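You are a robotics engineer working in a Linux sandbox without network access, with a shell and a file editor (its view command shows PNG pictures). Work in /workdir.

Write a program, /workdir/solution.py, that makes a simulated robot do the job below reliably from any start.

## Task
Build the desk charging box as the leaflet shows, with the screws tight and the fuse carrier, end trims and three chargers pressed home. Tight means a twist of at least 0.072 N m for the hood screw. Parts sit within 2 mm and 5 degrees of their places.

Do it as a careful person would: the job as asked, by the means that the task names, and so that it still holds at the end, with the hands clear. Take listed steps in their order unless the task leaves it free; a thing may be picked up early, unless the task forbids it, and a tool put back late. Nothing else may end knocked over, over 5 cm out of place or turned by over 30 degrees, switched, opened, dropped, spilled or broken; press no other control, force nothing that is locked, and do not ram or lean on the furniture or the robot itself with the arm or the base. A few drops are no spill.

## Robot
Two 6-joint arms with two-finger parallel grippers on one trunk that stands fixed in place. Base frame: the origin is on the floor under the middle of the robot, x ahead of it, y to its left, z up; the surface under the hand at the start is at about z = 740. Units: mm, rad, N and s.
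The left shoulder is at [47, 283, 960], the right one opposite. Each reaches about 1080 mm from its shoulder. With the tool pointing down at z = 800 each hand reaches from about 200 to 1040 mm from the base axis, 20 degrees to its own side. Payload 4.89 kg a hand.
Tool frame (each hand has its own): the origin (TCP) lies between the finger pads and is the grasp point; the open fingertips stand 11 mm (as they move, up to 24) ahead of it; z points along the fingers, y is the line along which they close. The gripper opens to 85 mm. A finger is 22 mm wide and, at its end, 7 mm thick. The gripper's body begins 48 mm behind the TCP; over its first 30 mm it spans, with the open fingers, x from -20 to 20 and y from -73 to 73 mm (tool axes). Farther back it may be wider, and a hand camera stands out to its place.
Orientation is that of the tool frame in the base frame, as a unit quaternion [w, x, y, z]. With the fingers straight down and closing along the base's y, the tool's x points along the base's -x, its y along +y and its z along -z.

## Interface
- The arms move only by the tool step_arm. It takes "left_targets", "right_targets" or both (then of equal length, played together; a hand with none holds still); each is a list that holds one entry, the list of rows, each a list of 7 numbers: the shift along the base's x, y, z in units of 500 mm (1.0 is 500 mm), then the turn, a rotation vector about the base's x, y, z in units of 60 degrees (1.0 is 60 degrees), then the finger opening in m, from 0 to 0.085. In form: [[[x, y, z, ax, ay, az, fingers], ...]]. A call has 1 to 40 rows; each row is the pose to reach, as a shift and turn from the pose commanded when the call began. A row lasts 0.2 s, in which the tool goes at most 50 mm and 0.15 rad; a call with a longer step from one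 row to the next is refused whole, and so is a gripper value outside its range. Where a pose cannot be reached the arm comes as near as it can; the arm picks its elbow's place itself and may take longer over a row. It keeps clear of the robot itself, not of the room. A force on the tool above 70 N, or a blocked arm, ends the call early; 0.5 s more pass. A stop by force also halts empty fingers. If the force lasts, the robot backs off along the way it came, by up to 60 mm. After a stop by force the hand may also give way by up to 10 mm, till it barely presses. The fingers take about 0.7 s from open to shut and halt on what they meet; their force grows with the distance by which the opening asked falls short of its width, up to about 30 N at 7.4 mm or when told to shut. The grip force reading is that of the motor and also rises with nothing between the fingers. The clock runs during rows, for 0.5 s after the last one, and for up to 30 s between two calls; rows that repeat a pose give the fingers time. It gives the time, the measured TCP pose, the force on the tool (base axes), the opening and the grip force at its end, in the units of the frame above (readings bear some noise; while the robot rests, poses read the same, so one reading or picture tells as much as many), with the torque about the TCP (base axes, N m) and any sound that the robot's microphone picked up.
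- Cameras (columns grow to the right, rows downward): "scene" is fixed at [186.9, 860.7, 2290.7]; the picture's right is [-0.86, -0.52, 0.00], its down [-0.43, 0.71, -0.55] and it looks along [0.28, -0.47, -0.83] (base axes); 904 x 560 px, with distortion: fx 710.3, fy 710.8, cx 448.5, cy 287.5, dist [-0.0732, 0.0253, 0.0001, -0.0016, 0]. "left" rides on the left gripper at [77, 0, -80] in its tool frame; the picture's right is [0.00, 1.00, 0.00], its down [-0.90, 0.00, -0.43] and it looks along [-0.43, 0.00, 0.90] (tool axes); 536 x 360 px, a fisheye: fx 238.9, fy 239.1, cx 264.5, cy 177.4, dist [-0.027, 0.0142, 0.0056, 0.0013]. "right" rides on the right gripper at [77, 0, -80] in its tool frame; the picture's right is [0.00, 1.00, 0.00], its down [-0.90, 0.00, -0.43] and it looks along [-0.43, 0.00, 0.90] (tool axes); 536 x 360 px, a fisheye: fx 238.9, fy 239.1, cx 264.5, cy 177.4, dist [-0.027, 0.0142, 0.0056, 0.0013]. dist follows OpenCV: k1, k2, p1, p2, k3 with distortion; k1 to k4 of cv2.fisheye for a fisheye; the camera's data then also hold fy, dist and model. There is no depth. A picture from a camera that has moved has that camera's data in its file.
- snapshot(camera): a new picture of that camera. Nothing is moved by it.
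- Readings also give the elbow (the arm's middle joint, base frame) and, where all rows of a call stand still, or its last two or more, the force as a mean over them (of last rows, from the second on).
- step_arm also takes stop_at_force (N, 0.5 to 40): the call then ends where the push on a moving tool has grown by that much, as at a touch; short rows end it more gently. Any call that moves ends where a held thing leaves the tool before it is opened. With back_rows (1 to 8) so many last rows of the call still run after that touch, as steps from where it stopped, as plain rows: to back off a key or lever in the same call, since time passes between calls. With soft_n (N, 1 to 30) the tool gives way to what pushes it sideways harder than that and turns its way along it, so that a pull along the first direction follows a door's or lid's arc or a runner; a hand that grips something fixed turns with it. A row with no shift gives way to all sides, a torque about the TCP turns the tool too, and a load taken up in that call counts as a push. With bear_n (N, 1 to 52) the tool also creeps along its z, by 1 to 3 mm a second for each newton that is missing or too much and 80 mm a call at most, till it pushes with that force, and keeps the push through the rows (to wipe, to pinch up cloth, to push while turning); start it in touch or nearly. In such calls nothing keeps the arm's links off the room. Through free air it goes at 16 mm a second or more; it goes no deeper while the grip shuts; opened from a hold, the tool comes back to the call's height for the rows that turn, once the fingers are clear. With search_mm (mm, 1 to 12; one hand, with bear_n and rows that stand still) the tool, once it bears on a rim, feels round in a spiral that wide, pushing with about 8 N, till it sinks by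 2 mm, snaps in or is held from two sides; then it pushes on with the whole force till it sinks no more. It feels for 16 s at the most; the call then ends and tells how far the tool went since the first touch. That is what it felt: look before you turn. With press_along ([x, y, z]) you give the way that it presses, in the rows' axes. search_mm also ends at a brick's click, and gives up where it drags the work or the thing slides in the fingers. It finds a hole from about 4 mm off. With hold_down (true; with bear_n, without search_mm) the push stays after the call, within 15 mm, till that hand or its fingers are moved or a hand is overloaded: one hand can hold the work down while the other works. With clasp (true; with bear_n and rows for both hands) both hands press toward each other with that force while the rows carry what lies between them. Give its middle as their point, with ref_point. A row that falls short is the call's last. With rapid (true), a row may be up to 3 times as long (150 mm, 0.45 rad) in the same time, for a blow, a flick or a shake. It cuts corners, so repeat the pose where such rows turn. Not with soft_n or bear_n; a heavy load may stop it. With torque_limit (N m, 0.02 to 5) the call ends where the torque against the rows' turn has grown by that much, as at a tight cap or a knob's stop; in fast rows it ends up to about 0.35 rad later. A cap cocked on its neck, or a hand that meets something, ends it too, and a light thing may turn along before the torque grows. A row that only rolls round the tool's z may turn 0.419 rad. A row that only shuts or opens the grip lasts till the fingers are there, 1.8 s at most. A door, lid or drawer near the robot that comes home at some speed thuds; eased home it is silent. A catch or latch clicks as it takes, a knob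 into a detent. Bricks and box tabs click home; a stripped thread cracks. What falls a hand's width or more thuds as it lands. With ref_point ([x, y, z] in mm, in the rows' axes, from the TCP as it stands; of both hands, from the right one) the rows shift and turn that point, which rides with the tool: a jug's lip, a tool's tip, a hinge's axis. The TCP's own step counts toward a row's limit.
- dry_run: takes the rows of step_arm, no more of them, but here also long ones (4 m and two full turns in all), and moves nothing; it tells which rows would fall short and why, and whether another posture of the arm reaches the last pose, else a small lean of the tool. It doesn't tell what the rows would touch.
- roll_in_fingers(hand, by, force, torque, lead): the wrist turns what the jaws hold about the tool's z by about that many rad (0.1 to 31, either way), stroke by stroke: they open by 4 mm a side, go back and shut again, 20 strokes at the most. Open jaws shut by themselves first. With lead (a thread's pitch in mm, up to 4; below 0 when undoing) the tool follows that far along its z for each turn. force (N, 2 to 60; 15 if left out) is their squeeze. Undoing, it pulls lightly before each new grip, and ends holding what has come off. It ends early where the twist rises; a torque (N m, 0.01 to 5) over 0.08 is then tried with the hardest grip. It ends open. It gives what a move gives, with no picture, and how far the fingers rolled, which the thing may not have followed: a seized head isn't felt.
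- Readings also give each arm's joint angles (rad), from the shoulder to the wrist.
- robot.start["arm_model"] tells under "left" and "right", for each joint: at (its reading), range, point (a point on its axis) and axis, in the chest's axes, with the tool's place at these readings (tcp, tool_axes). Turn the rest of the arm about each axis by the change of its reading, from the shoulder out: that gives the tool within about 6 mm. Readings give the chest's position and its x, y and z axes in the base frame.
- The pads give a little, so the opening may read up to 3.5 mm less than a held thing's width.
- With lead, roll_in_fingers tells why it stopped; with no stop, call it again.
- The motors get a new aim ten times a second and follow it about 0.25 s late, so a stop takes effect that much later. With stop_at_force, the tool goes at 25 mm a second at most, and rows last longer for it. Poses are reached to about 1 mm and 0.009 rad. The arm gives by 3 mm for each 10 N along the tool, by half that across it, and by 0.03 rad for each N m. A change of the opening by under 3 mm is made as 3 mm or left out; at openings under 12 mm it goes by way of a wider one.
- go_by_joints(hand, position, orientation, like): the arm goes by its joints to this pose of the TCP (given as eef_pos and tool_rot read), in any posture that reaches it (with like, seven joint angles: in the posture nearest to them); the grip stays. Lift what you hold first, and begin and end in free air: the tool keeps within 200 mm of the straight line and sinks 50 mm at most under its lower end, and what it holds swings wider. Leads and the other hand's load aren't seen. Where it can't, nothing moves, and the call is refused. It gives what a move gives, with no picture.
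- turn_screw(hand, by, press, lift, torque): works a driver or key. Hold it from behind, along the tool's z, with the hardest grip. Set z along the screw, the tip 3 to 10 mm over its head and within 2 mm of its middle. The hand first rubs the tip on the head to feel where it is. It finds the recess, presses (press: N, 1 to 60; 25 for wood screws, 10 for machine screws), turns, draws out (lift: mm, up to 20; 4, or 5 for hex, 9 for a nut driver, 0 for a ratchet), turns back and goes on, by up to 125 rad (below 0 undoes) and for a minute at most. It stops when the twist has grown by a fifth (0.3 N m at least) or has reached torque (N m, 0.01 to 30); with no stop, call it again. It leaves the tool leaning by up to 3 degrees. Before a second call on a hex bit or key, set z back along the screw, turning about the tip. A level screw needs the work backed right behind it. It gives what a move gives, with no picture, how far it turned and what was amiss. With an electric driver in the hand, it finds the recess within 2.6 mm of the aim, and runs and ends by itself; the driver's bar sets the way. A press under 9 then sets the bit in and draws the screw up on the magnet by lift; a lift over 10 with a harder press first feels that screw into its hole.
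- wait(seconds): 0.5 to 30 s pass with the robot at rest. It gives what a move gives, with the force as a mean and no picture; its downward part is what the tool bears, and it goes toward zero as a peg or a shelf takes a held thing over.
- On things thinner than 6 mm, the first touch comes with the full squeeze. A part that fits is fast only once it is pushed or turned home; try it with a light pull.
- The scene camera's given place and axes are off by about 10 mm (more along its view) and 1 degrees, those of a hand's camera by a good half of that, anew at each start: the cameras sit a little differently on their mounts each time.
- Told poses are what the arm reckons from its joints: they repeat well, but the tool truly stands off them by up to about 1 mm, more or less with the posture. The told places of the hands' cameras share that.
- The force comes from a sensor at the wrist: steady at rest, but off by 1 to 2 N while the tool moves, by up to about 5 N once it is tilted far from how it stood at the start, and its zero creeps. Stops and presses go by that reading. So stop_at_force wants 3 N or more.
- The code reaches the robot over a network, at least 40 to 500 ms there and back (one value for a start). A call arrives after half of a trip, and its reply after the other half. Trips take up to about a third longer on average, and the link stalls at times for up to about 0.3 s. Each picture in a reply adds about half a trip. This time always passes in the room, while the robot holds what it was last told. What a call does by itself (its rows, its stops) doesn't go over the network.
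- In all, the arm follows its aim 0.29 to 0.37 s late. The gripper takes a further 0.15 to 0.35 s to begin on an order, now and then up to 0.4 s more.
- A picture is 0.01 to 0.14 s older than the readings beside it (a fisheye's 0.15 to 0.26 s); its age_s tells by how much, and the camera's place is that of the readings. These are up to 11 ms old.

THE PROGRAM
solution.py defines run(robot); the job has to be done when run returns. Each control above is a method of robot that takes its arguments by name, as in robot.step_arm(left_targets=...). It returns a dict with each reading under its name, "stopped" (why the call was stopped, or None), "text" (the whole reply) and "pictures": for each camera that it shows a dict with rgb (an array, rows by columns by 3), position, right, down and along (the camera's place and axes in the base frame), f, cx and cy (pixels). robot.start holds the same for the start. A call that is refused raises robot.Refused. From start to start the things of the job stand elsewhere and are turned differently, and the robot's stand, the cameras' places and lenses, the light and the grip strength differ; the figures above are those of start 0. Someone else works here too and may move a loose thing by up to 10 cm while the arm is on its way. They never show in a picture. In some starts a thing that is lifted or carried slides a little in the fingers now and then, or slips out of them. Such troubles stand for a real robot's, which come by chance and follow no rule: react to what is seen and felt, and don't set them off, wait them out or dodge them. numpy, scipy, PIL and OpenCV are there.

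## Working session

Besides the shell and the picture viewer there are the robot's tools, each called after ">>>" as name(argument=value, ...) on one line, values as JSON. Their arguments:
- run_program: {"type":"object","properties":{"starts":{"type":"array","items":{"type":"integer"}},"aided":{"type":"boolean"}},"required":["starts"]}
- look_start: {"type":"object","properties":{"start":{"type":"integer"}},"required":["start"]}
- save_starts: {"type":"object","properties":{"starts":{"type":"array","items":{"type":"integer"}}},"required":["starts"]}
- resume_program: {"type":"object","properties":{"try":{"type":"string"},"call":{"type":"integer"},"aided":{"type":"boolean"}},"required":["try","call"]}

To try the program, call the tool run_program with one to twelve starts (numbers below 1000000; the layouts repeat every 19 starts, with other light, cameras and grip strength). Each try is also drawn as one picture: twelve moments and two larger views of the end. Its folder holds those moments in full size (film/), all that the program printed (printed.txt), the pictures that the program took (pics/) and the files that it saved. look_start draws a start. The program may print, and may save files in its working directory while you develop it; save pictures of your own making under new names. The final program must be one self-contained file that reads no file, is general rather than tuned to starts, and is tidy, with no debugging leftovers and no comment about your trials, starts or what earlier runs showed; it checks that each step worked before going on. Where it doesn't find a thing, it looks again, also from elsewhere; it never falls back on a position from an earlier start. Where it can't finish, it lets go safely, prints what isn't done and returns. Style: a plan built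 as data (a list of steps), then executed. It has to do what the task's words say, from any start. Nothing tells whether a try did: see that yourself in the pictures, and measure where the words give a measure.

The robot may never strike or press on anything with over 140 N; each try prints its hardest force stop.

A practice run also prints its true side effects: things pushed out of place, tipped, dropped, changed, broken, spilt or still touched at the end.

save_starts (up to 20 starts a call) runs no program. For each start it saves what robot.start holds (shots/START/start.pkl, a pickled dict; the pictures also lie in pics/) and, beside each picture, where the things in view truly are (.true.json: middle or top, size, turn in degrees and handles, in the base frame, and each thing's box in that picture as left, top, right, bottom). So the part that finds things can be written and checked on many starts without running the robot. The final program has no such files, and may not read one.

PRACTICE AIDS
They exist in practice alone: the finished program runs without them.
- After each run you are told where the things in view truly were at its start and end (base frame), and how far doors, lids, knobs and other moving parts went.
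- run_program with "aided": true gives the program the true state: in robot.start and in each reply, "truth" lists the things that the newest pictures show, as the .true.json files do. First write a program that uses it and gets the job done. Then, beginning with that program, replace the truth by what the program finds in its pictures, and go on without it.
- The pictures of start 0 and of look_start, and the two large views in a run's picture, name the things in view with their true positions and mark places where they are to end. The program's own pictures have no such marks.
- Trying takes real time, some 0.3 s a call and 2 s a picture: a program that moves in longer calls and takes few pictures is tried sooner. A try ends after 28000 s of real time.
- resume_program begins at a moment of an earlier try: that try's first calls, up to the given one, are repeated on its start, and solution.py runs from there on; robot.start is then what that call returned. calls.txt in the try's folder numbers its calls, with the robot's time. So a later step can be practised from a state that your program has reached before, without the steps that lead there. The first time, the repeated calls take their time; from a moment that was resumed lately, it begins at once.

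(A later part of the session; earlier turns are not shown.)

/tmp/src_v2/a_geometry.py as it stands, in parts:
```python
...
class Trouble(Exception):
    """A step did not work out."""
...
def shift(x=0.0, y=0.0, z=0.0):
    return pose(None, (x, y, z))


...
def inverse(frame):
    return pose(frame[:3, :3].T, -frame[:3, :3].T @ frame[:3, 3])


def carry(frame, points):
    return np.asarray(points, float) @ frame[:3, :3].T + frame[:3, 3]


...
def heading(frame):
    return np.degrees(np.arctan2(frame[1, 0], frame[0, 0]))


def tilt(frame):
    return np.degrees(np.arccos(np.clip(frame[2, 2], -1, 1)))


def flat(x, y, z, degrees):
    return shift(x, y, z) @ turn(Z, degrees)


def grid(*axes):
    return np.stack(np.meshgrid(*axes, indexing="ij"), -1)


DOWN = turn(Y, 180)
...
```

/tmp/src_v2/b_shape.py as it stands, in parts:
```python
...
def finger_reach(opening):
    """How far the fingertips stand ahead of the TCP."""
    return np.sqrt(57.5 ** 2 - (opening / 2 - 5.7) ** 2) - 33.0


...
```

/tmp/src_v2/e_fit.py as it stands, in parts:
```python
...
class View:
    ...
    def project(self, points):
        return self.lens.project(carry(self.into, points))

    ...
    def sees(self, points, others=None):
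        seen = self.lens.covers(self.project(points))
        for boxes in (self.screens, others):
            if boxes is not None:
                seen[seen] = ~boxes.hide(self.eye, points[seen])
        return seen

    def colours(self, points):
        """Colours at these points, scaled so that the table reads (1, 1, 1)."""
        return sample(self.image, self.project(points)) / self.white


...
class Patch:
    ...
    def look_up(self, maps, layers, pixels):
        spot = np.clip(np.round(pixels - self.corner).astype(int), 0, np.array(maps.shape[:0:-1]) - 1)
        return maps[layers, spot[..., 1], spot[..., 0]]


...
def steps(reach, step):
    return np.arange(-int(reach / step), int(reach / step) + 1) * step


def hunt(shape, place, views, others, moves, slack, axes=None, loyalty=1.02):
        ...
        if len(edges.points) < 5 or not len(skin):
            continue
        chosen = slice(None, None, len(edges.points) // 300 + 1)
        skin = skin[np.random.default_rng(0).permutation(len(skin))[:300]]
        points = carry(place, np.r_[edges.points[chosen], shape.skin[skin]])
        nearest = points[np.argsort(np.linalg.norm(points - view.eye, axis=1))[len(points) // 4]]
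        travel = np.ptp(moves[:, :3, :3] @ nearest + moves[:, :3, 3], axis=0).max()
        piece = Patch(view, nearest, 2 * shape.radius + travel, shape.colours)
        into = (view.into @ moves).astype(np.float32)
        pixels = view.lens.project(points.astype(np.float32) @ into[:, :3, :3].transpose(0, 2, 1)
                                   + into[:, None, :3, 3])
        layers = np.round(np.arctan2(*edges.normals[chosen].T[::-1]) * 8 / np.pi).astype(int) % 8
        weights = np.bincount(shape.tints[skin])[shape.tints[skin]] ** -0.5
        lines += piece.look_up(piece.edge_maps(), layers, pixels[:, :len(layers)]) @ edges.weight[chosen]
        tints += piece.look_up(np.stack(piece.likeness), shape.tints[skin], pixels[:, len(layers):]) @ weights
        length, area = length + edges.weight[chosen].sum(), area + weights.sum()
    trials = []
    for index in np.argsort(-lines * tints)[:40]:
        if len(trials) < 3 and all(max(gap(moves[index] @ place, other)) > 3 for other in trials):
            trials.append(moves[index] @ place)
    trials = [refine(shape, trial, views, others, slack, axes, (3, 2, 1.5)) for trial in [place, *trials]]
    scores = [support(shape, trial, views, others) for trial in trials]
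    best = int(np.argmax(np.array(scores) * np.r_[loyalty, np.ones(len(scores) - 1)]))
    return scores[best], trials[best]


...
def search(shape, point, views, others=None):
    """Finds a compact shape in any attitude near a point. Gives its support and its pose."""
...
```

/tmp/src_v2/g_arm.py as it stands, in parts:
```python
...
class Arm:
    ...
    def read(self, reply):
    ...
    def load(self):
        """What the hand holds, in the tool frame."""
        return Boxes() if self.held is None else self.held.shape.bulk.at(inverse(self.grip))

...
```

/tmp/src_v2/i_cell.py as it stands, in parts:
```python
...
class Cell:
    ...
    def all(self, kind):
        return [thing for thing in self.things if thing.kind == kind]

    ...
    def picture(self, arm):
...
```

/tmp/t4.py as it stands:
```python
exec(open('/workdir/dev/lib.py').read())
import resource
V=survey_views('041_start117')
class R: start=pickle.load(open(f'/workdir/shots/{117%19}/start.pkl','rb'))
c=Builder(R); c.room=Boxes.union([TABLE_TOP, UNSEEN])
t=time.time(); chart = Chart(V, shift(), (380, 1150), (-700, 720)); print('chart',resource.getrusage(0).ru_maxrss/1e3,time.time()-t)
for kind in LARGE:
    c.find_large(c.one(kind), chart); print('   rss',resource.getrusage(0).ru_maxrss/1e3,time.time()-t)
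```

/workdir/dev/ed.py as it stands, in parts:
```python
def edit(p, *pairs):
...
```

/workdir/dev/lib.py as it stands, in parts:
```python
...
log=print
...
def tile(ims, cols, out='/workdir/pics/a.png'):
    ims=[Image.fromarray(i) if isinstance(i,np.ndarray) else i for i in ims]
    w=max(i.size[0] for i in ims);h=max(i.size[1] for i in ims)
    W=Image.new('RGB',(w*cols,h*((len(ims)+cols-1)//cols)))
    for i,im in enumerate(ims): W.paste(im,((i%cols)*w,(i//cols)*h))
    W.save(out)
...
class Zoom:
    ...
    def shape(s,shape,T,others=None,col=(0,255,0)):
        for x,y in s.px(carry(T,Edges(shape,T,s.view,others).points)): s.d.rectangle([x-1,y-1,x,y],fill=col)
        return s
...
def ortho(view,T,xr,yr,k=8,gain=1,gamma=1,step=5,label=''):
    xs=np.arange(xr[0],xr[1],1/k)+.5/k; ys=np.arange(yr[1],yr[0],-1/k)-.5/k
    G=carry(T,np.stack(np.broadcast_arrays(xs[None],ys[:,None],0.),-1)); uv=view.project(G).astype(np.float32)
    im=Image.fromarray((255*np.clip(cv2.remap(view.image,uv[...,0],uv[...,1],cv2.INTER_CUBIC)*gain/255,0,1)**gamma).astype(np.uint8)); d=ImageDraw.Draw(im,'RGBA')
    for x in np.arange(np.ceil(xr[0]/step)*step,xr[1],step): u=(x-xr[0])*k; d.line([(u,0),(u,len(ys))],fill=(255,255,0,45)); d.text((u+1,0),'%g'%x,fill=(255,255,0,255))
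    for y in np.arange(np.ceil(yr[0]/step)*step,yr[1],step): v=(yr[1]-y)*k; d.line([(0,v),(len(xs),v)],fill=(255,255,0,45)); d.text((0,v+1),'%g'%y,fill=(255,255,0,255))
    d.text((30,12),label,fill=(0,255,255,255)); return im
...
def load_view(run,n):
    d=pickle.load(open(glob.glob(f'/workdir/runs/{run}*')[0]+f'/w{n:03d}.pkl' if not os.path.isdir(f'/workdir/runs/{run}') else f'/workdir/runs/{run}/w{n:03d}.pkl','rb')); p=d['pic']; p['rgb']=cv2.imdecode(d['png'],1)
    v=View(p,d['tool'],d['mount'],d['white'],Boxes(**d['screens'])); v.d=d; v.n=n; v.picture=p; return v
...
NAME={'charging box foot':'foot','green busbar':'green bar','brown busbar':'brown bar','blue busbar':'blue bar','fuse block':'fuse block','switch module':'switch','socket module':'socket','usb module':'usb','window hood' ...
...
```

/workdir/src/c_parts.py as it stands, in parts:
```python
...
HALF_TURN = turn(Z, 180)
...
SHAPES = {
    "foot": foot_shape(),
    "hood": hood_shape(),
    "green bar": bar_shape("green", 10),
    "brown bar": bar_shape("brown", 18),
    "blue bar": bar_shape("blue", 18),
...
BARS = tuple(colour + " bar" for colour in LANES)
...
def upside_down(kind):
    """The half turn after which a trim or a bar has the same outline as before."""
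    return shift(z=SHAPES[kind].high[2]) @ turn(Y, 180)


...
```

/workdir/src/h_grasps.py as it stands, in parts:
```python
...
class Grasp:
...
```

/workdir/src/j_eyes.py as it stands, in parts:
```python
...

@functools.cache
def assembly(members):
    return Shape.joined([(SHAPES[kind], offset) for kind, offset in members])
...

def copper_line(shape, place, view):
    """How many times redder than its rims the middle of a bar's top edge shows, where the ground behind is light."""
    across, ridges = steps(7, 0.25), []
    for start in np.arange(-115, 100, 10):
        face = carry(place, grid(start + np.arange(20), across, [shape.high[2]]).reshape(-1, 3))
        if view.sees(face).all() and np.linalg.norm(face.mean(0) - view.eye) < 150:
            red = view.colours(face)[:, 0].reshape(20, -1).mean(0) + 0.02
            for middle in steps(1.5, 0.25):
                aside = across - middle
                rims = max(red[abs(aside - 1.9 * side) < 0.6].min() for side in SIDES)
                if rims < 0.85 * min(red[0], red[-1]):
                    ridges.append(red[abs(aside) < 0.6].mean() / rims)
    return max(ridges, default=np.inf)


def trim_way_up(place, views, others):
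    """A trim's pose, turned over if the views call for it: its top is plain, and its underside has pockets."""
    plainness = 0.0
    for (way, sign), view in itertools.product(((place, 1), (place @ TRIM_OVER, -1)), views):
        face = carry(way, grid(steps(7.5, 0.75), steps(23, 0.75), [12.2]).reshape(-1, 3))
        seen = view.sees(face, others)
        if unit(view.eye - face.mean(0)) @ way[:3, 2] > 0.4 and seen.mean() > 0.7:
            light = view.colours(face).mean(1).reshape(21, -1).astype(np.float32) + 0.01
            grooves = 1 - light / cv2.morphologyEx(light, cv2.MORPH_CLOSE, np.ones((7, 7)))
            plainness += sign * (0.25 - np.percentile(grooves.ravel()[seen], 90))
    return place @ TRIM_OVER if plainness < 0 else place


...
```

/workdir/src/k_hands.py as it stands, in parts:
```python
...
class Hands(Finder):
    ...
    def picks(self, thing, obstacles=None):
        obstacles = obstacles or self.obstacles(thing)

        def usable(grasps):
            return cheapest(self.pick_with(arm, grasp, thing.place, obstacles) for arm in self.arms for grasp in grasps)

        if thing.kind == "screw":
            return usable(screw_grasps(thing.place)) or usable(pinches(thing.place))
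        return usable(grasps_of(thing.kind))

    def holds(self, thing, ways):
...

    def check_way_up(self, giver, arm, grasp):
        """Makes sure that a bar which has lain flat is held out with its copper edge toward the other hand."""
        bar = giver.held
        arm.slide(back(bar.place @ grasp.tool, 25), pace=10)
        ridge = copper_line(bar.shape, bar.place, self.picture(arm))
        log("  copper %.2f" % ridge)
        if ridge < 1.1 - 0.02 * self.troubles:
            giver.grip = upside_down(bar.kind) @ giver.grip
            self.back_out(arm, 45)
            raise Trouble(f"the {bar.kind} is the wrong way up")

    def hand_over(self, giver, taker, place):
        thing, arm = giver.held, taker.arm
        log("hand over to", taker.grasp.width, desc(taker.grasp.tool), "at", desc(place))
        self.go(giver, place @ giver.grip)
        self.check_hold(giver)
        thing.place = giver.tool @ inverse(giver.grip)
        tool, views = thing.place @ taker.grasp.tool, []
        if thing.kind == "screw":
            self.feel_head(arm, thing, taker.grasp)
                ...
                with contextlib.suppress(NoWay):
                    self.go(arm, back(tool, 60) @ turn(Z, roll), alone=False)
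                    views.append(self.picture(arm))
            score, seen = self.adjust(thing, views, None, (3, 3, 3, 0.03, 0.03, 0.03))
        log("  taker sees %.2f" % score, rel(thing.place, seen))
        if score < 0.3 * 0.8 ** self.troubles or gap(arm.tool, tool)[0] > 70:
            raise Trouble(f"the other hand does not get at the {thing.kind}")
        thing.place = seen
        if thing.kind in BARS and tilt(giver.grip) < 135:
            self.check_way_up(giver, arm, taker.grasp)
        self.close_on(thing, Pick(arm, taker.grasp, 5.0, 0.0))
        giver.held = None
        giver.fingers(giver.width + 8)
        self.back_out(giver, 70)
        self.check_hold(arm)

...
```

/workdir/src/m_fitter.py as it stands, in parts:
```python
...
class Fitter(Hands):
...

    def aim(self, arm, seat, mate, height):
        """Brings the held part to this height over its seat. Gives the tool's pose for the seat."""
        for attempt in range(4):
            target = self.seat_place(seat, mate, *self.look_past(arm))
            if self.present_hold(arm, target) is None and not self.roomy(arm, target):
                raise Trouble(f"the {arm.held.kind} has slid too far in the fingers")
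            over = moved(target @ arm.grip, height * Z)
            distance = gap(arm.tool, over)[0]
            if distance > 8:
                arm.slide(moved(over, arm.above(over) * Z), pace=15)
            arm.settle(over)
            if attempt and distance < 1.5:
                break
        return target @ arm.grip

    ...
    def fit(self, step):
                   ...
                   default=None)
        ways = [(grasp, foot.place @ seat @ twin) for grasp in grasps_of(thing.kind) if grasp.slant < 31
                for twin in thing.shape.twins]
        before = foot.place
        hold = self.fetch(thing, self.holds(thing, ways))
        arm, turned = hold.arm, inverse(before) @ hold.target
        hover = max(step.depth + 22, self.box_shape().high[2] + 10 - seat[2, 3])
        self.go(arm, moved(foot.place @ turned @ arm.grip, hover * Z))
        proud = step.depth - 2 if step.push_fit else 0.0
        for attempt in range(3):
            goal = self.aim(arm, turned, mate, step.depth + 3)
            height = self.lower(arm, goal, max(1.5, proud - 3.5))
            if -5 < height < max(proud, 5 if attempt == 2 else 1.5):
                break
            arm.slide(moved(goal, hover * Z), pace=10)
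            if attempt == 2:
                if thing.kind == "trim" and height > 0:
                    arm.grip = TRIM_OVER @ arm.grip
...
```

```bash
cd /workdir; cat > /tmp/t5.py <<'E'
exec(open('/workdir/dev/lib.py').read())
import re
ims=[]
for run in ['041_start114','041_start115','041_start118','041_start119','041_start124','041_start126']:
    L=open(f'/workdir/runs/{run}/log.txt').read().split('\n')
    i=[k for k,l in enumerate(L) if 'STEP press brown' in l][0]
    ns=[int(re.search(r'picture (\d+)',l)[1]) for l in L[:i] if 'picture' in l][-2:]+[int(re.search(r'picture (\d+)',l)[1]) for l in L[i:] if 'picture' in l][:1]
    for n in ns:
        v=load_view(run,n); F=[p for k,p in v.d['things'] if k=='foot'][0]
        T=[t for t in v.d['truth'] if t['name']=='brown busbar'][0]
        e=carry(inverse(F),v.eye); x=np.clip(e[0],-50,120)
        ims.append(ortho(v,F@shift(x,-12.5,26),(-40,40),(-16,16),5,step=500,label='%s %d t%d eye %s'%(run[-3:],n,T['tilt'],e.round())))
tile(ims,3)
E
python3 /tmp/t5.py
```

```text
(no output)
```

View /workdir/pics/a.png

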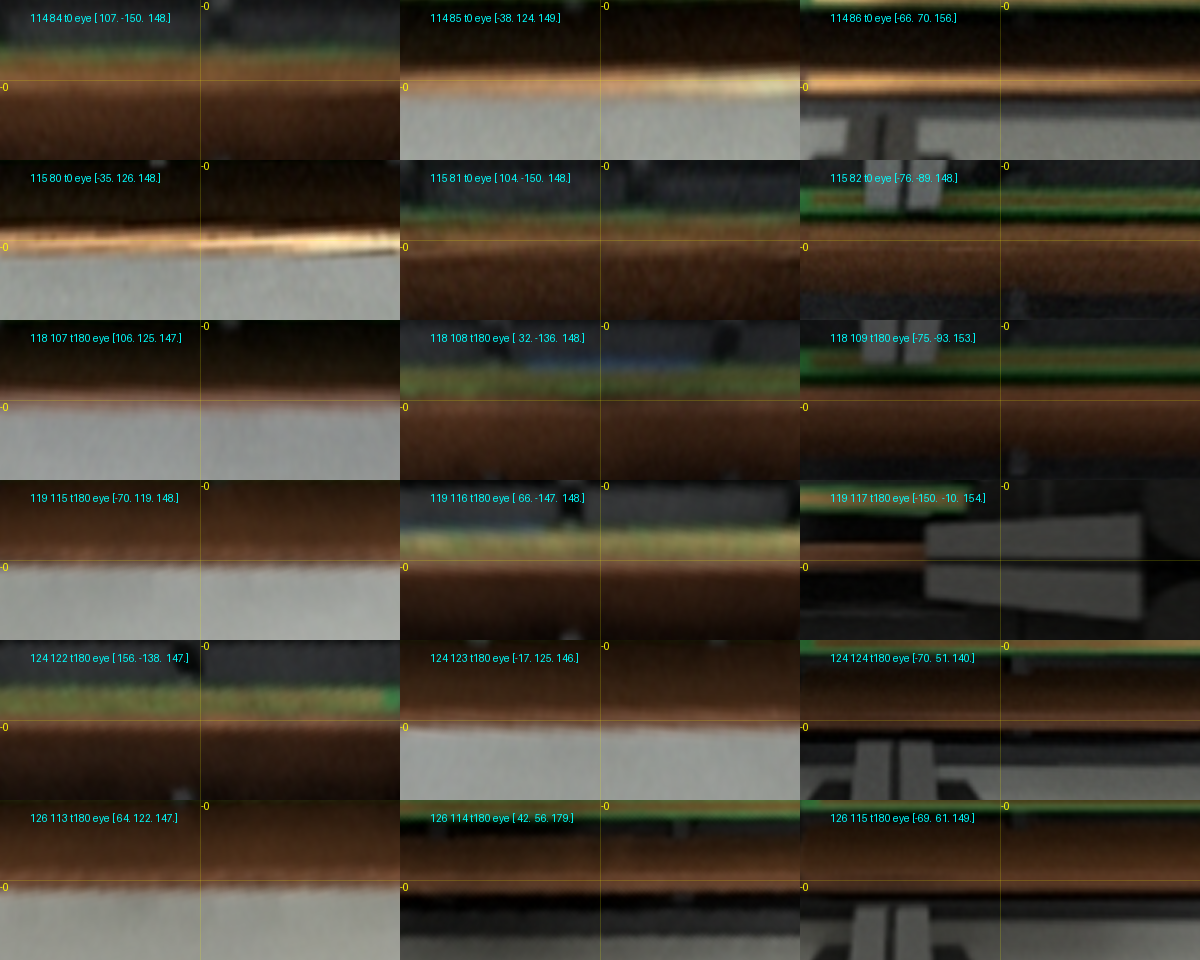

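```bash
cd /workdir; cat > /tmp/t6.py <<'E'
exec(open('/workdir/dev/lib.py').read())
import re,sys
data=[]
for d in sorted(glob.glob('/workdir/runs/0[34]*')):
    run=os.path.basename(d)
    if not os.path.exists(d+'/log.txt') or int(run[:3])<33: continue
    L=open(d+'/log.txt').read().split('\n')
    for kind in BARS:
        ends=[k for k,l in enumerate(L) if 'DONE fit '+kind in l]
        if not ends: continue
        ns=[int(re.search(r'picture (\d+)',l)[1]) for l in L[:ends[0]] if '  picture' in l][-5:]
        got=[]
        for n in ns:
            try: v=load_view(run,n)
            except Exception: continue
            if v.d['held'] and v.d['held'][0][0]==kind: got.append(v)
        if not got: continue
        v=got[0]; T=[t for t in v.d['truth'] or [] if NAME.get(t['name'])==kind]
        data.append((run,kind,v.n,T[0]['tilt'] if T else -1))
pickle.dump(data,open('/tmp/inhand.pkl','wb')); print(len(data), collections.Counter((k,t>90,t<0) for _,k,_,t in data))
ims=[]
B=[x for x in data if x[1]=='brown bar']
for run,kind,n,t in [x for x in B if x[3]>90]+[x for x in B if x[3]<90][::3][:20]:
    v=load_view(run,n); P=v.d['held'][0][1]; e=carry(inverse(P),v.eye)
    ims.append(ortho(v,P@shift(0,0,18)@(np.eye(4) if e[0]>0 else HALF_TURN),(5,125),(-8,8),5,step=500,label='%s %d t%d eye %s'%(run,n,t,e.round())))
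tile(ims,2)
E
python3 /tmp/t6.py
```

```text
178 Counter({('green bar', False, False): 53, ('blue bar', False, False): 50, ('brown bar', False, False): 47, ('green bar', False, True): 8, ('brown bar', False, True): 8, ('blue bar', False, True): 7, ('brown bar', True, False): 5})
```

View /workdir/pics/a.png

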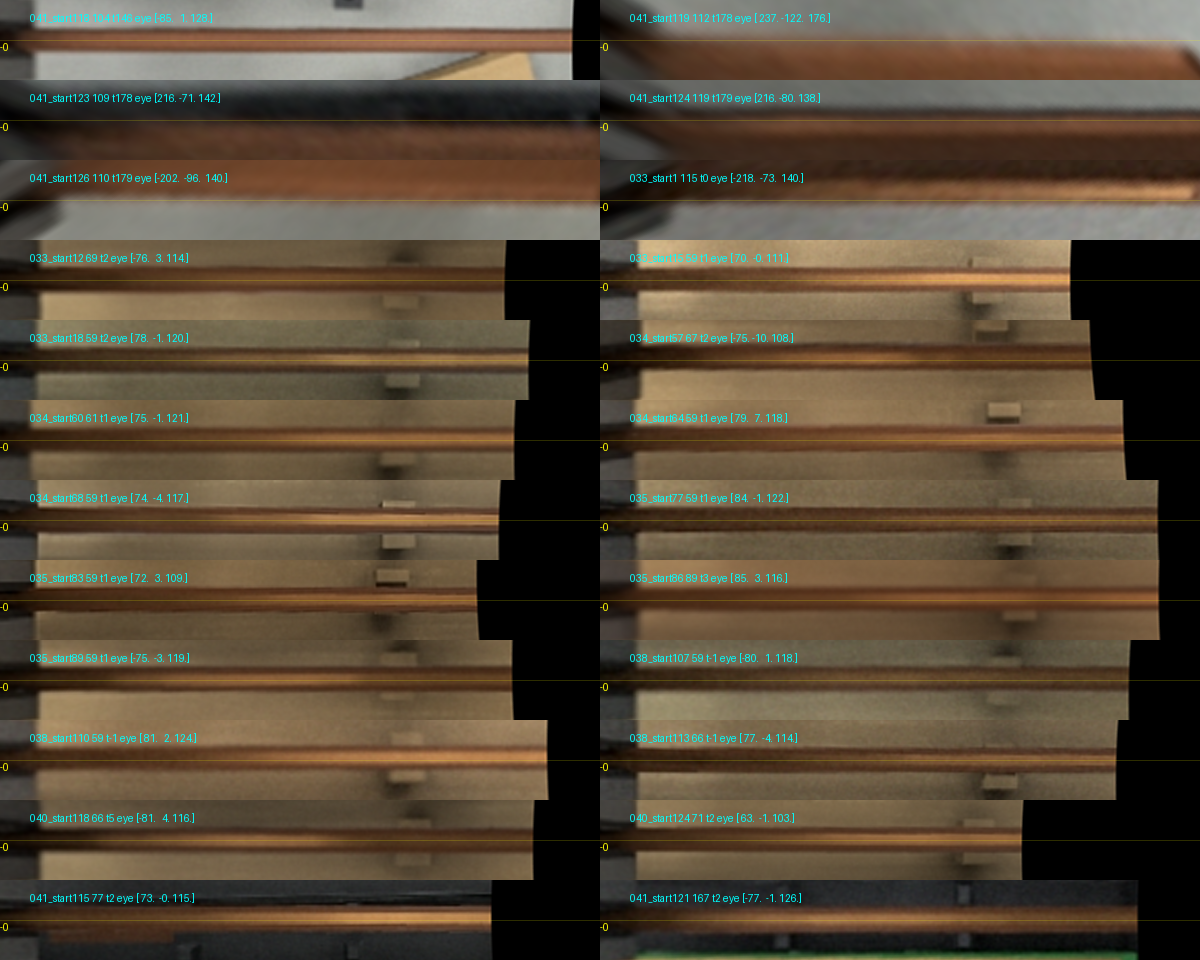

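```bash
cd /workdir; cat > /tmp/t7.py <<'E'
exec(open('/workdir/dev/lib.py').read())
import re,sys
S=[]
for d in sorted(glob.glob('/workdir/runs/0[34]*')):
    run=os.path.basename(d)
    if not os.path.exists(d+'/log.txt') or int(run[:3])<33: continue
    L=open(d+'/log.txt').read().split('\n')
    ends=[k for k,l in enumerate(L) if 'STEP fit fuse block' in l] or [len(L)]
    st=[k for k,l in enumerate(L) if re.search(r'STEP fit \w+ bar',l)]
    if not st: continue
    for l in L[st[0]:ends[0]]:
        if '  picture' not in l: continue
        n=int(re.search(r'picture (\d+)',l)[1])
        try: d0=pickle.load(open(f'{d}/w{n:03d}.pkl','rb'))
        except Exception: continue
        if not d0['held'] or d0['held'][0][0] not in BARS: continue
        kind,P=d0['held'][0]; v=load_view(run,n); e=carry(inverse(P),v.eye)
        if np.linalg.norm(e[1:])>150 or abs(e[1])>15 or e[2]<0: continue
        T=[t for t in v.d['truth'] or [] if NAME.get(t['name'])==kind]
        if not T: continue
        if abs(T[0]['tilt']-tilt(P))<20: up=1
        elif abs(180-T[0]['tilt']-tilt(P))<20: up=0
        else: continue
        if abs(tilt(P)-90)<20: continue
        h=SHAPES[kind].high[2]; s=np.sign(e[0])
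        pts=carry(P,grid(s*np.arange(20,120,1.0),steps(8,.25),[h]).reshape(-1,3))
        ok=v.sees(pts).reshape(100,-1).all(1); C=v.colours(pts).reshape(100,-1,3)
        S.append((run,n,kind,up,e,ok,C))
pickle.dump(S,open('/tmp/prof.pkl','wb')); print(collections.Counter((k,u) for _,_,k,u,*_ in S))
E
python3 /tmp/t7.py; cat > /tmp/t8.py <<'E'
import pickle,numpy as np,cv2
np.set_printoptions(suppress=True, linewidth=170, precision=2)
S=pickle.load(open('/tmp/prof.pkl','rb')); y=np.arange(-32,33)*.25
for kind in ('brown bar','green bar','blue bar'):
  for up in (0,1):
    R=[]
    for run,n,k,u,e,ok,C in S:
        if k!=kind or u!=up or ok.sum()<40: continue
        C=C[ok][10:]; c=C[:,abs(y)<.8].mean(1); c=cv2.blur(c,(1,15))[7:-7]
        L=np.log(c+.04); rg,gb=L[:,0]-L[:,1],L[:,1]-L[:,2]
        R.append((np.median(rg),np.median(gb),gb.max(),(gb-rg).max(),np.median(gb-rg),c[:,0].max()))
        if not up: print('   ',run,n,np.array(R[-1]))
    if R:
        print(kind,up,len(R))
        for q in (0,5,50,95,100): print('  q',q,np.percentile(R,q,axis=0))
E
python3 /tmp/t8.py
```

```text
Counter({('blue bar', 1): 208, ('green bar', 1): 182, ('brown bar', 1): 160, ('brown bar', 0): 31, ('blue bar', 0): 3, ('green bar', 0): 2})
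    041_start118 104 [ 0.35  0.19  0.26 -0.14 -0.15  1.02]
    041_start118 105 [ 0.33  0.17  0.24 -0.13 -0.15  0.77]
    041_start118 106 [ 0.33  0.18  0.24 -0.14 -0.15  0.7 ]
    041_start119 95 [0.02 0.04 0.13 0.08 0.02 0.98]
    041_start119 96 [ 0.43  0.34  0.39 -0.07 -0.1   0.66]
    041_start119 97 [ 0.35  0.19  0.27 -0.12 -0.15  0.82]
    041_start119 98 [ 0.34  0.19  0.27 -0.13 -0.16  0.82]
    041_start119 108 [ 0.35  0.19  0.32 -0.1  -0.15  0.95]
    041_start119 109 [ 0.35  0.18  0.25 -0.14 -0.16  1.01]
    041_start119 110 [ 0.35  0.2   0.26 -0.13 -0.15  0.94]
    041_start119 113 [ 0.35  0.19  0.23 -0.14 -0.16  1.02]
    041_start119 114 [ 0.36  0.2   0.24 -0.14 -0.16  1.05]
    041_start123 100 [ 0.4   0.28  0.3  -0.11 -0.12  0.74]
    041_start123 101 [ 0.45  0.35  0.36 -0.09 -0.1   0.67]
    041_start123 102 [ 0.41  0.27  0.37 -0.08 -0.14  0.63]
    041_start123 103 [ 0.4   0.27  0.37 -0.08 -0.13  0.63]
    041_start123 105 [ 0.4   0.29  0.31 -0.09 -0.12  0.75]
    041_start123 106 [ 0.41  0.28  0.38 -0.07 -0.13  0.63]
    041_start123 107 [ 0.41  0.28  0.37 -0.09 -0.13  0.69]
    041_start123 110 [ 0.41  0.28  0.37 -0.08 -0.13  0.69]
    041_start123 111 [ 0.41  0.29  0.36 -0.09 -0.13  0.68]
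    041_start124 116 [ 0.38  0.23  0.32 -0.12 -0.15  0.98]
    041_start124 117 [ 0.37  0.21  0.32 -0.12 -0.15  0.98]
    041_start124 120 [ 0.35  0.19  0.28 -0.13 -0.15  0.95]
    041_start124 121 [ 0.36  0.19  0.28 -0.13 -0.16  0.95]
    041_start126 105 [ 0.44  0.33  0.33 -0.11 -0.11  0.78]
    041_start126 106 [ 0.44  0.33  0.35 -0.1  -0.11  0.78]
    041_start126 107 [ 0.4   0.26  0.29 -0.13 -0.14  0.74]
    041_start126 108 [ 0.4   0.26  0.29 -0.12 -0.14  0.73]
    041_start126 111 [ 0.4   0.26  0.3  -0.12 -0.14  0.79]
    041_start126 112 [ 0.4   0.26  0.3  -0.12 -0.14  0.73]
brown bar 0 31
  q 0 [ 0.02  0.04  0.13 -0.14 -0.16  0.63]
  q 5 [ 0.33  0.17  0.24 -0.14 -0.16  0.63]
  q 50 [ 0.4   0.26  0.3  -0.12 -0.14  0.78]
  q 95 [ 0.44  0.34  0.38 -0.07 -0.1   1.02]
  q 100 [0.45 0.35 0.39 0.08 0.02 1.05]
brown bar 1 160
  q 0 [ 0.19  0.27  0.3  -0.09 -0.1   0.68]
  q 5 [0.31 0.38 0.41 0.07 0.06 0.79]
  q 50 [0.36 0.43 0.47 0.1  0.08 1.06]
  q 95 [0.38 0.46 0.52 0.13 0.1  1.59]
  q 100 [0.4  0.48 0.53 0.29 0.15 1.82]
    041_start120 62 [-0.81  0.66  0.67  1.48  1.47  0.42]
    041_start121 129 [-0.01 -0.01  0.    0.01  0.    1.03]
green bar 0 2
  q 0 [-0.81 -0.01  0.    0.01  0.    0.42]
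  q 5 [-0.77  0.03  0.04  0.09  0.07  0.45]
  q 50 [-0.41  0.33  0.34  0.75  0.73  0.72]
  q 95 [-0.05  0.63  0.63  1.41  1.39  1.  ]
  q 100 [-0.01  0.66  0.67  1.48  1.47  1.03]
green bar 1 182
  q 0 [-0.02  0.26  0.45  0.21  0.16  0.54]
  q 5 [0.16 0.44 0.5  0.28 0.18 0.73]
  q 50 [0.24 0.49 0.57 0.41 0.25 0.99]
  q 95 [0.27 0.56 0.68 0.59 0.37 1.46]
  q 100 [0.29 0.59 0.81 0.71 0.59 1.84]
    039_start107 13 [0.17 0.27 0.28 0.11 0.1  1.11]
    040_start120 133 [-0.48 -0.57 -0.57 -0.09 -0.1   0.41]
    041_start116 98 [0.02 0.07 0.21 0.13 0.04 0.98]
blue bar 0 3
  q 0 [-0.48 -0.57 -0.57 -0.09 -0.1   0.41]
  q 5 [-0.43 -0.51 -0.49 -0.07 -0.08  0.47]
  q 50 [0.02 0.07 0.21 0.11 0.04 0.98]
  q 95 [0.15 0.25 0.28 0.12 0.09 1.09]
  q 100 [0.17 0.27 0.28 0.13 0.1  1.11]
blue bar 1 208
  q 0 [-0.44 -0.53 -0.48 -0.33 -0.36  0.49]
  q 5 [ 0.19  0.06  0.11 -0.16 -0.19  0.62]
  q 50 [ 0.29  0.2   0.24 -0.04 -0.08  0.97]
  q 95 [0.31 0.28 0.31 0.1  0.01 1.64]
  q 100 [0.32 0.31 0.34 0.14 0.09 1.87]
```

```bash
cd /workdir; cat > /tmp/t9.py <<'E'
import glob,re,collections,os
C=collections.Counter(); n=0
for d in sorted(glob.glob('/workdir/runs/0[34]*')):
    run=os.path.basename(d)
    if int(run[:3]) not in (33,34,35,37,38,40): continue
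    n+=1
    P=open(d+'/printed.txt').read().split('\n')
    x=[l.split(': ')[-1] for l in P if 'left the fingers' in l or 'turned in' in l or 'slid' in l]
    if x: print(run,x)
    for l in x: C[l]+=1
print(n,C)
E
python3 /tmp/t9.py; grep -h -A12 "bar left the fingers" runs/03[3-8]*/log.txt runs/04*/log.txt | grep -c TROUBLE;  for f in runs/03[3-8]*/log.txt runs/04*/log.txt; do grep -v "step_arm\|picture\|settle\|wait\|large\|box" $f | grep -A5 "bar left the fingers" | grep -m1 "examine .* bar" | sed "s#^#${f:5:13} #"; done | cut -c1-120
```

```text
033_start1 ['the switch turned in the fingers']
033_start12 ['the green bar left the fingers']
033_start18 ['the fuse carrier has slid too far in the fingers']
033_start8 ['the green bar left the fingers', 'the screw left the fingers']
034_start57 ['the screw left the fingers']
034_start62 ['the socket left the fingers', 'the usb left the fingers']
034_start63 ['the blue bar left the fingers', 'the blue bar left the fingers']
034_start67 ['the screw left the fingers', 'the screw left the fingers']
034_start70 ['the screw left the fingers']
035_start77 ['the socket left the fingers', 'the screw left the fingers']
035_start82 ['the brown bar left the fingers', 'the blue bar has slid too far in the fingers', 'the hood left the fingers', 'the screw left the fingers', 'the screw left the fingers', 'the screw left the fingers', 'the trim left the fingers']
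035_start83 ['the socket left the fingers', 'the screw left the fingers']
035_start85 ['the screw left the fingers']
035_start88 ['the screw left the fingers']
035_start89 ['the socket left the fingers']
035_start92 ['the socket left the fingers', 'the screw left the fingers']
037_start101 ['the brown bar left the fingers', 'the blue bar left the fingers', 'the fuse block left the fingers']
037_start104 ['the socket left the fingers', 'the screw left the fingers', 'the screw left the fingers', 'the screw left the fingers']
037_start105 ['the screw left the fingers', 'the charger left the fingers']
037_start95 ['the screw left the fingers']
037_start96 ['the brown bar left the fingers', 'the usb left the fingers', 'the screw left the fingers']
037_start97 ['the screw left the fingers', 'the screw turned in the fingers']
037_start98 ['the brown bar left the fingers', 'the switch left the fingers', 'the socket left the fingers']
037_start99 ['the screw left the fingers']
038_start107 ['the blue bar left the fingers']
038_start108 ['the screw left the fingers', 'the charger left the fingers']
038_start110 ['the fuse carrier has slid far in the fingers']
038_start111 ['the screw left the fingers', 'the screw left the fingers']
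038_start113 ['the green bar left the fingers']
038_start99 ['the green bar left the fingers', 'the socket left the fingers']
040_start118 ['the blue bar left the fingers']
040_start120 ['the blue bar left the fingers', 'the blue bar has slid too far in the fingers']
040_start122 ['the brown bar left the fingers', 'the charger left the fingers']
040_start124 ['the screw left the fingers']
64 Counter({'the screw left the fingers': 25, 'the socket left the fingers': 8, 'the blue bar left the fingers': 6, 'the brown bar left the fingers': 5, 'the green bar left the fingers': 4, 'the charger left the fingers': 3, 'the usb left the fingers': 2, 'the blue bar has slid too far in the fingers': 2, 'the switch turned in the fingers': 1, 'the fuse carrier has slid too far in the fingers': 1, 'the hood left the fingers': 1, 'the trim left the fingers': 1, 'the fuse block left the fingers': 1, 'the screw turned in the fingers': 1, 'the switch left the fingers': 1, 'the fuse carrier has slid far in the fingers': 1})
14
033_start12/l [135 685s] examine green bar 0.48 [701.  -21.6 760.1] y90.4 t0.0
033_start8/lo [203 812s] examine green bar 0.58 [536.9  46.  749.1] y117.8 t5.4
034_start63/l [228 912s] examine blue bar 0.45 [621.7 -48.8 748.5] y93.2 t4.0
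035_start82/l [187 1038s] examine brown bar 0.60 [732.8 -15.8 762. ] y89.8 t0.0
038_start107/ [219 714s] examine blue bar 0.58 [649.8  19.  742.5] y84.8 t90.0
038_start113/ [146 652s] examine green bar 0.62 [650.4 -62.2 740. ] y86.4 t0.0
038_start99/l [144 663s] examine green bar 0.67 [787.  -73.1 762. ] y88.1 t0.0
040_start118/ [244 893s] examine blue bar 0.62 [790.1 -86.5 761.7] y84.2 t82.6
040_start120/ [349 1100s] examine blue bar 0.66 [568.  -72.2 757.2] y96.7 t90.0
040_start122/ [180 816s] examine brown bar 0.63 [733.6  84.9 762. ] y90.2 t0.0
041_start121/ [456 2458s] examine brown bar 0.66 [782.8 -65.7 762. ] y90.0 t0.0
041_start123/ [146 1269s] examine green bar 0.60 [651.3 -89.8 746.9] y90.1 t0.0
```

```bash
cd /workdir; cat > /tmp/e3.py <<'E'
exec(open('/workdir/dev/ed.py').read())
edit('src/j_eyes.py',
 (('def copper_line(','def trim_way_up('),'''def shows_copper(kind, place, view):
    """Tells whether the top edge of a held bar is coppery: redder than green or blue, and yellower than brown."""
    along = np.sign(carry(inverse(place), view.eye)[0]) * np.arange(30, 110)
    line = carry(place, grid(along, steps(0.75, 0.25), [SHAPES[kind].high[2]]).reshape(-1, 3))
    seen = view.sees(line)
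    if seen.mean() < 0.3:
        return True
    red, yellow = -np.diff(np.log(view.colours(line[seen]).mean(0) + 0.04))
    log("  copper %.2f %.2f" % (red, yellow - red))
    return yellow > red - 0.03 if kind == "brown bar" else red > -0.15


'''))
edit('src/k_hands.py',
 (('    def check_way_up(','    def hand_over('),''),
 ('''        if thing.kind in BARS and tilt(giver.grip) < 135:
            self.check_way_up(giver, arm, taker.grasp)
''',''),
 ('''        return usable(grasps_of(thing.kind))
''','''        return usable(grasps_of(thing.kind)) or usable(nips(thing.shape, thing.place) if thing.kind in BARS else [])
'''),
 ('''        if thing.kind == "screw":
            rests = [DOWN @ inverse(grasp.tool)]
''','''        if thing.kind == "screw" or abs(grasp.tool[:3, 1]).max() < 0.99:
            rests = [DOWN @ inverse(grasp.tool)]
'''))
edit('src/h_grasps.py',
 ('''@functools.cache
def grasps_of(''','''def nips(shape, place):
    """Ways to nip whatever of a bar stands highest, good enough to carry it to a free spot."""
    grasps = []
    for x, depth, yaw in itertools.product(steps(70, 17.5), (6, 3.5, 1.8), (0, 180)):
        level = flat(*carry(place, shape.middle + x * X), heading(place) + yaw)
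        section = carry(inverse(level) @ place, grid([x], (-2.5, 2.5), (0, shape.high[2])).reshape(-1, 3))
        width = np.ptp(section[:, 1])
        tool = level @ shift(z=section[:, 2].max() - depth + finger_reach(width)) @ DOWN
        grasps.append(Grasp(inverse(place) @ tool, width, abs(x) / 50 + 3 / depth, grounded=True, rough=True))
    return grasps


@functools.cache
def grasps_of('''))
edit('src/m_fitter.py',
 ('''        proud = step.depth - 2 if step.push_fit else 0.0
''','''        if thing.kind in BARS and (self.troubles or tilt(thing.place) > 10):
            self.check_way_up(arm)
        proud = step.depth - 2 if step.push_fit else 0.0
'''),
 ('''    def aim(self, arm, seat, mate, height):''','''    def check_way_up(self, arm):
        """Makes sure that a bar which may have tumbled is held with its copper edge up."""
        kind, view = arm.held.kind, self.picture(arm)
        if not shows_copper(kind, view.tool @ inverse(arm.grip), view):
            arm.grip = upside_down(kind) @ arm.grip
            raise Trouble(f"the {kind} is the wrong way up")

    def aim(self, arm, seat, mate, height):'''))
edit('src/e_fit.py',
 (('''        into = (view.into @ moves).astype(np.float32)''','''        length, area = length +'''),'''        layers = np.round(np.arctan2(*edges.normals[chosen].T[::-1]) * 8 / np.pi).astype(int) % 8
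        weights = np.bincount(shape.tints[skin])[shape.tints[skin]] ** -0.5
        edge_maps, colour_maps = piece.edge_maps(), np.stack(piece.likeness)
        for batch in np.array_split(np.arange(len(moves)), len(moves) // 400 + 1):
            into = (view.into @ moves[batch]).astype(np.float32)
            pixels = view.lens.project(points.astype(np.float32) @ into[:, :3, :3].transpose(0, 2, 1)
                                       + into[:, None, :3, 3])
            lines[batch] += piece.look_up(edge_maps, layers, pixels[:, :len(layers)]) @ edges.weight[chosen]
            tints[batch] += piece.look_up(colour_maps, shape.tints[skin], pixels[:, len(layers):]) @ weights
'''))
E
python3 /tmp/e3.py; python3 /tmp/t4.py; cat > /tmp/t10.py <<'E'
exec(open('/workdir/dev/lib.py').read())
S=pickle.load(open('/tmp/prof.pkl','rb')); R=collections.defaultdict(list); out=[]
log=lambda s: out.append([float(x) for x in s.split()[1:]])
for run,n,k,u,e,ok,C in S:
    v=load_view(run,n); P=v.d['held'][0][1]; rel_=inverse(v.tool)@P
    if abs(rel_[1,3])>1 or np.linalg.norm(carry(rel_,SHAPES[k].middle)[2])>45 or v.d['opening']>8: continue
    r=shows_copper(k,P,v); R[k,u].append((r,*out[-1]))
    if r!=u: print('WRONG',run,n,k,u,out[-1],e.round())
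for k,v in R.items(): print(k,len(v),np.min(v,0),np.percentile(v,3,axis=0),np.max(v,0))
E
python3 /tmp/t10.py; sed -n 330,385p src/e_fit.py
```

```text
chart 201.996 0.3627793788909912
large foot 0.77 p [536.4 -33.8 740. ] yaw 105.1 tilt 0.0
   rss 201.996 7.9884889125823975
large hood 0.71 p [882.5 -65.1 752. ] yaw -90.1 tilt 0.0
   rss 201.996 16.429798126220703
large green bar 0.67 p [746.4 -65.  762. ] yaw 90.0 tilt 0.0
   rss 201.996 20.342434406280518
large brown bar 0.69 p [782.7 -64.8 762. ] yaw 89.9 tilt 0.0
   rss 203.5 24.527103900909424
large blue bar 0.64 p [818.5 -65.1 762. ] yaw 89.9 tilt 0.0
   rss 208.624 28.61729645729065
large bar board 0.72 p [828.1 -65.3 740. ] yaw -0.1 tilt 0.0
   rss 217.604 43.14449882507324
large module board 0.57 p [749.5 280.2 740. ] yaw -0.1 tilt 0.0
   rss 329.048 49.88263273239136
large tray 0.44 p [ 713.1 -409.6  740. ] yaw -0.2 tilt 0.0
   rss 349.028 64.89151310920715
large stand 0.75 p [ 914.6 -422.1  740. ] yaw 1.6 tilt 0.0
   rss 440.344 68.48649835586548
('green bar', 1) 180 [1.   0.07 0.17] [1.   0.13 0.19] [1.   0.28 0.48]
('brown bar', 1) 157 [1.   0.18 0.05] [1.   0.25 0.06] [1.   0.38 0.17]
('blue bar', 1) 203 [ 1.    0.11 -0.28] [ 1.    0.17 -0.21] [1.   0.32 0.06]
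('brown bar', 0) 27 [ 0.    0.33 -0.16] [ 0.    0.33 -0.16] [ 0.    0.45 -0.09]
            frames.append(frame)
    return frames[:count]


def search(shape, point, views, others=None):
    """Finds a compact shape in any attitude near a point. Gives its support and its pose."""
    views = [view for view in views if view.lens.covers(view.project(point), 10)]
    patches = [Patch(view, point, shape.radius + 7, shape.colours) for view in views]
    if not patches:
        return 0.0, shift(*point)
    main = np.bincount(shape.tints).argmax()
    normals, weights = map(np.concatenate, zip(*[p.planes(point, shape.radius, main) for p in patches]))
    offsets = grid(steps(21, 3), steps(21, 3), steps(12, 3)).reshape(-1, 3)
    offsets = offsets[np.linalg.norm(offsets * (1, 1, 1.6), axis=1) < 21.5]
    prepared = [(p, p.edge_maps(), np.stack(p.likeness), p.view.project(point + offsets) - p.view.project(point))
                for p in patches]
    turns = []
    for cube in CUBE_TURNS:
        if not any(np.allclose(cube @ twin[:3, :3], other) for twin in shape.twins for other in turns):
            turns.append(cube)
    trials = []
    for frame, cube in itertools.product(box_frames(normals, weights, 6), turns):
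        place = pose(frame @ cube, point) @ shift(*-shape.middle)
        lines, length, tints, area = 0.0, 5.0, 0.0, 1.0
        for p, edge_maps, colour_maps, moves in prepared:
            edges = Edges(shape, place, p.view, others, 3)
            layers = np.round(np.arctan2(*edges.normals.T[::-1]) * 8 / np.pi).astype(int) % 8
            lines = lines + p.look_up(edge_maps, layers, edges.pixels + moves[:, None]) @ edges.weight
            skin = facing_skin(shape, place, p.view, others)[::3]
            pixels = p.view.project(carry(place, shape.skin[skin]))
            tints = tints + p.look_up(colour_maps, shape.tints[skin], pixels + moves[:, None]).sum(1)
            length, area = length + edges.weight.sum(), area + len(skin)
        score = lines / length * tints / area
        trials.append((score.max(), moved(place, offsets[score.argmax()])))
    trials.sort(key=lambda trial: -trial[0])
    places = [refine(shape, place, views, others, reaches=(5, 3), stride=2) for _, place in trials[:8]]
    best = max(places, key=lambda place: support(shape, place, views, others))
    return best_attitude(shape, refine(shape, best, views, others, reaches=(3, 2)), turns, views, others)


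def best_attitude(shape, place, turns, views, others):
    """Tries the shape the other ways round in the same spot, and keeps the way that fits best; upright wins a tie."""
    def merit(way):
        return support(shape, way, views, others) * (1.04 if tilt(way) < 80 else 1)

    ways = [place @ pose(cube, shape.middle - cube @ shape.middle) for cube in turns]
    ways = [refine(shape, way, views, others, reaches=(4,), stride=2) for way in ways]
    ways = sorted(ways, key=merit)[-3:]
    best = max((refine(shape, way, views, others, reaches=(3, 2, 1.5)) for way in [place, *ways]), key=merit)
    return support(shape, best, views, others), best
```

```bash
cd /workdir; sed -n '/^class Boxes/,$p' src/a_geometry.py
```

```text
class Boxes:
    """A set of oriented boxes, used for lines of sight and for clearance."""

    def __init__(self, centres=(), axes=(), halves=()):
        self.centres = np.reshape(centres, (-1, 3)).astype(float)
        self.axes = np.reshape(axes, (-1, 3, 3)).astype(float)
        self.halves = np.reshape(halves, (-1, 3)).astype(float)

    @classmethod
    def spanning(cls, spans):
        spans = np.array([span[:6] for span in spans], float).reshape(-1, 3, 2)
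        return cls(spans.mean(2), np.tile(np.eye(3), (len(spans), 1, 1)), abs(spans[..., 1] - spans[..., 0]) / 2)

    @classmethod
    def union(cls, sets):
        sets = [cls(), *sets]
        return cls(*(np.concatenate([getattr(s, name) for s in sets]) for name in ("centres", "axes", "halves")))

    def __len__(self):
        return len(self.centres)

    def at(self, frame):
        return Boxes(carry(frame, self.centres), frame[:3, :3] @ self.axes, self.halves)

    def grown(self, margin):
        return Boxes(self.centres, self.axes, self.halves + margin)

    def only(self, chosen):
        return Boxes(self.centres[chosen], self.axes[chosen], self.halves[chosen])

    def corners(self):
        signs = np.array(list(itertools.product((-1, 1), repeat=3)))
        return self.centres[:, None] + np.einsum("bij,bkj->bki", self.axes, signs * self.halves[:, None])

    def bottom(self):
        return (self.centres[:, 2] - (abs(self.axes[:, 2]) * self.halves).sum(1)).min()

    def distances(self, points):
        """Signed distance of each point from each box."""
        local = abs(np.einsum("pbi,bij->pbj", np.reshape(points, (-1, 1, 3)) - self.centres, self.axes)) - self.halves
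        return np.linalg.norm(np.maximum(local, 0), axis=2) + np.minimum(local.max(2), 0)

    def hide(self, eye, points):
        """Tells for each point whether a box lies between it and the eye."""
        hidden = np.zeros(len(points), bool)
        if not len(self) or not len(points):
            return hidden
        rays = (points - eye).astype(np.float32)
        directions = unit(rays)
        toward = self.centres - eye
        reach, radius = np.linalg.norm(toward, axis=1), np.linalg.norm(self.halves, axis=1)
        grazing = np.where(reach > radius, np.sqrt(np.maximum(reach ** 2 - radius ** 2, 0)), -np.inf)
        ray, box = np.nonzero(directions @ toward.T >= grazing)
        start = -np.einsum("bi,bij->bj", toward, self.axes)[box]
        step = np.einsum("ni,nij->nj", rays[ray], self.axes[box])
        step = 1 / np.where(abs(step) < 1e-9, 1e-9, step)
        middle, width = -start * step, self.halves[box] * abs(step)
        enter, leave = (middle - width).max(1), (middle + width).min(1)
        hidden[ray[(enter < leave) & (enter < 1) & (leave > 0)]] = True
        return hidden

    def clearance(self, other, enough=30.0):
        """A lower bound on the distance to the other boxes (negative where they overlap), from separating axes."""
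        if not len(self) or not len(other):
            return enough
        near = other.distances(self.centres) - np.linalg.norm(self.halves, axis=1)[:, None] < enough
        i, j = np.nonzero(near)
        if not len(i):
            return enough
        a, b = self.axes[i].transpose(0, 2, 1), other.axes[j].transpose(0, 2, 1)
        crossed = np.cross(a[:, :, None], b[:, None]).reshape(-1, 9, 3)
        length = np.linalg.norm(crossed, axis=2, keepdims=True)
        crossed = np.where(length > 0.05, crossed / np.maximum(length, 0.05), a[:, :1])
        normals = np.concatenate([a, b, crossed], 1)
        apart = abs(normals @ (other.centres[j] - self.centres[i])[..., None])
        apart -= abs(normals @ self.axes[i]) @ self.halves[i][..., None]
        apart -= abs(normals @ other.axes[j]) @ other.halves[j][..., None]
        return min(enough, apart[..., 0].max(1).min())
```

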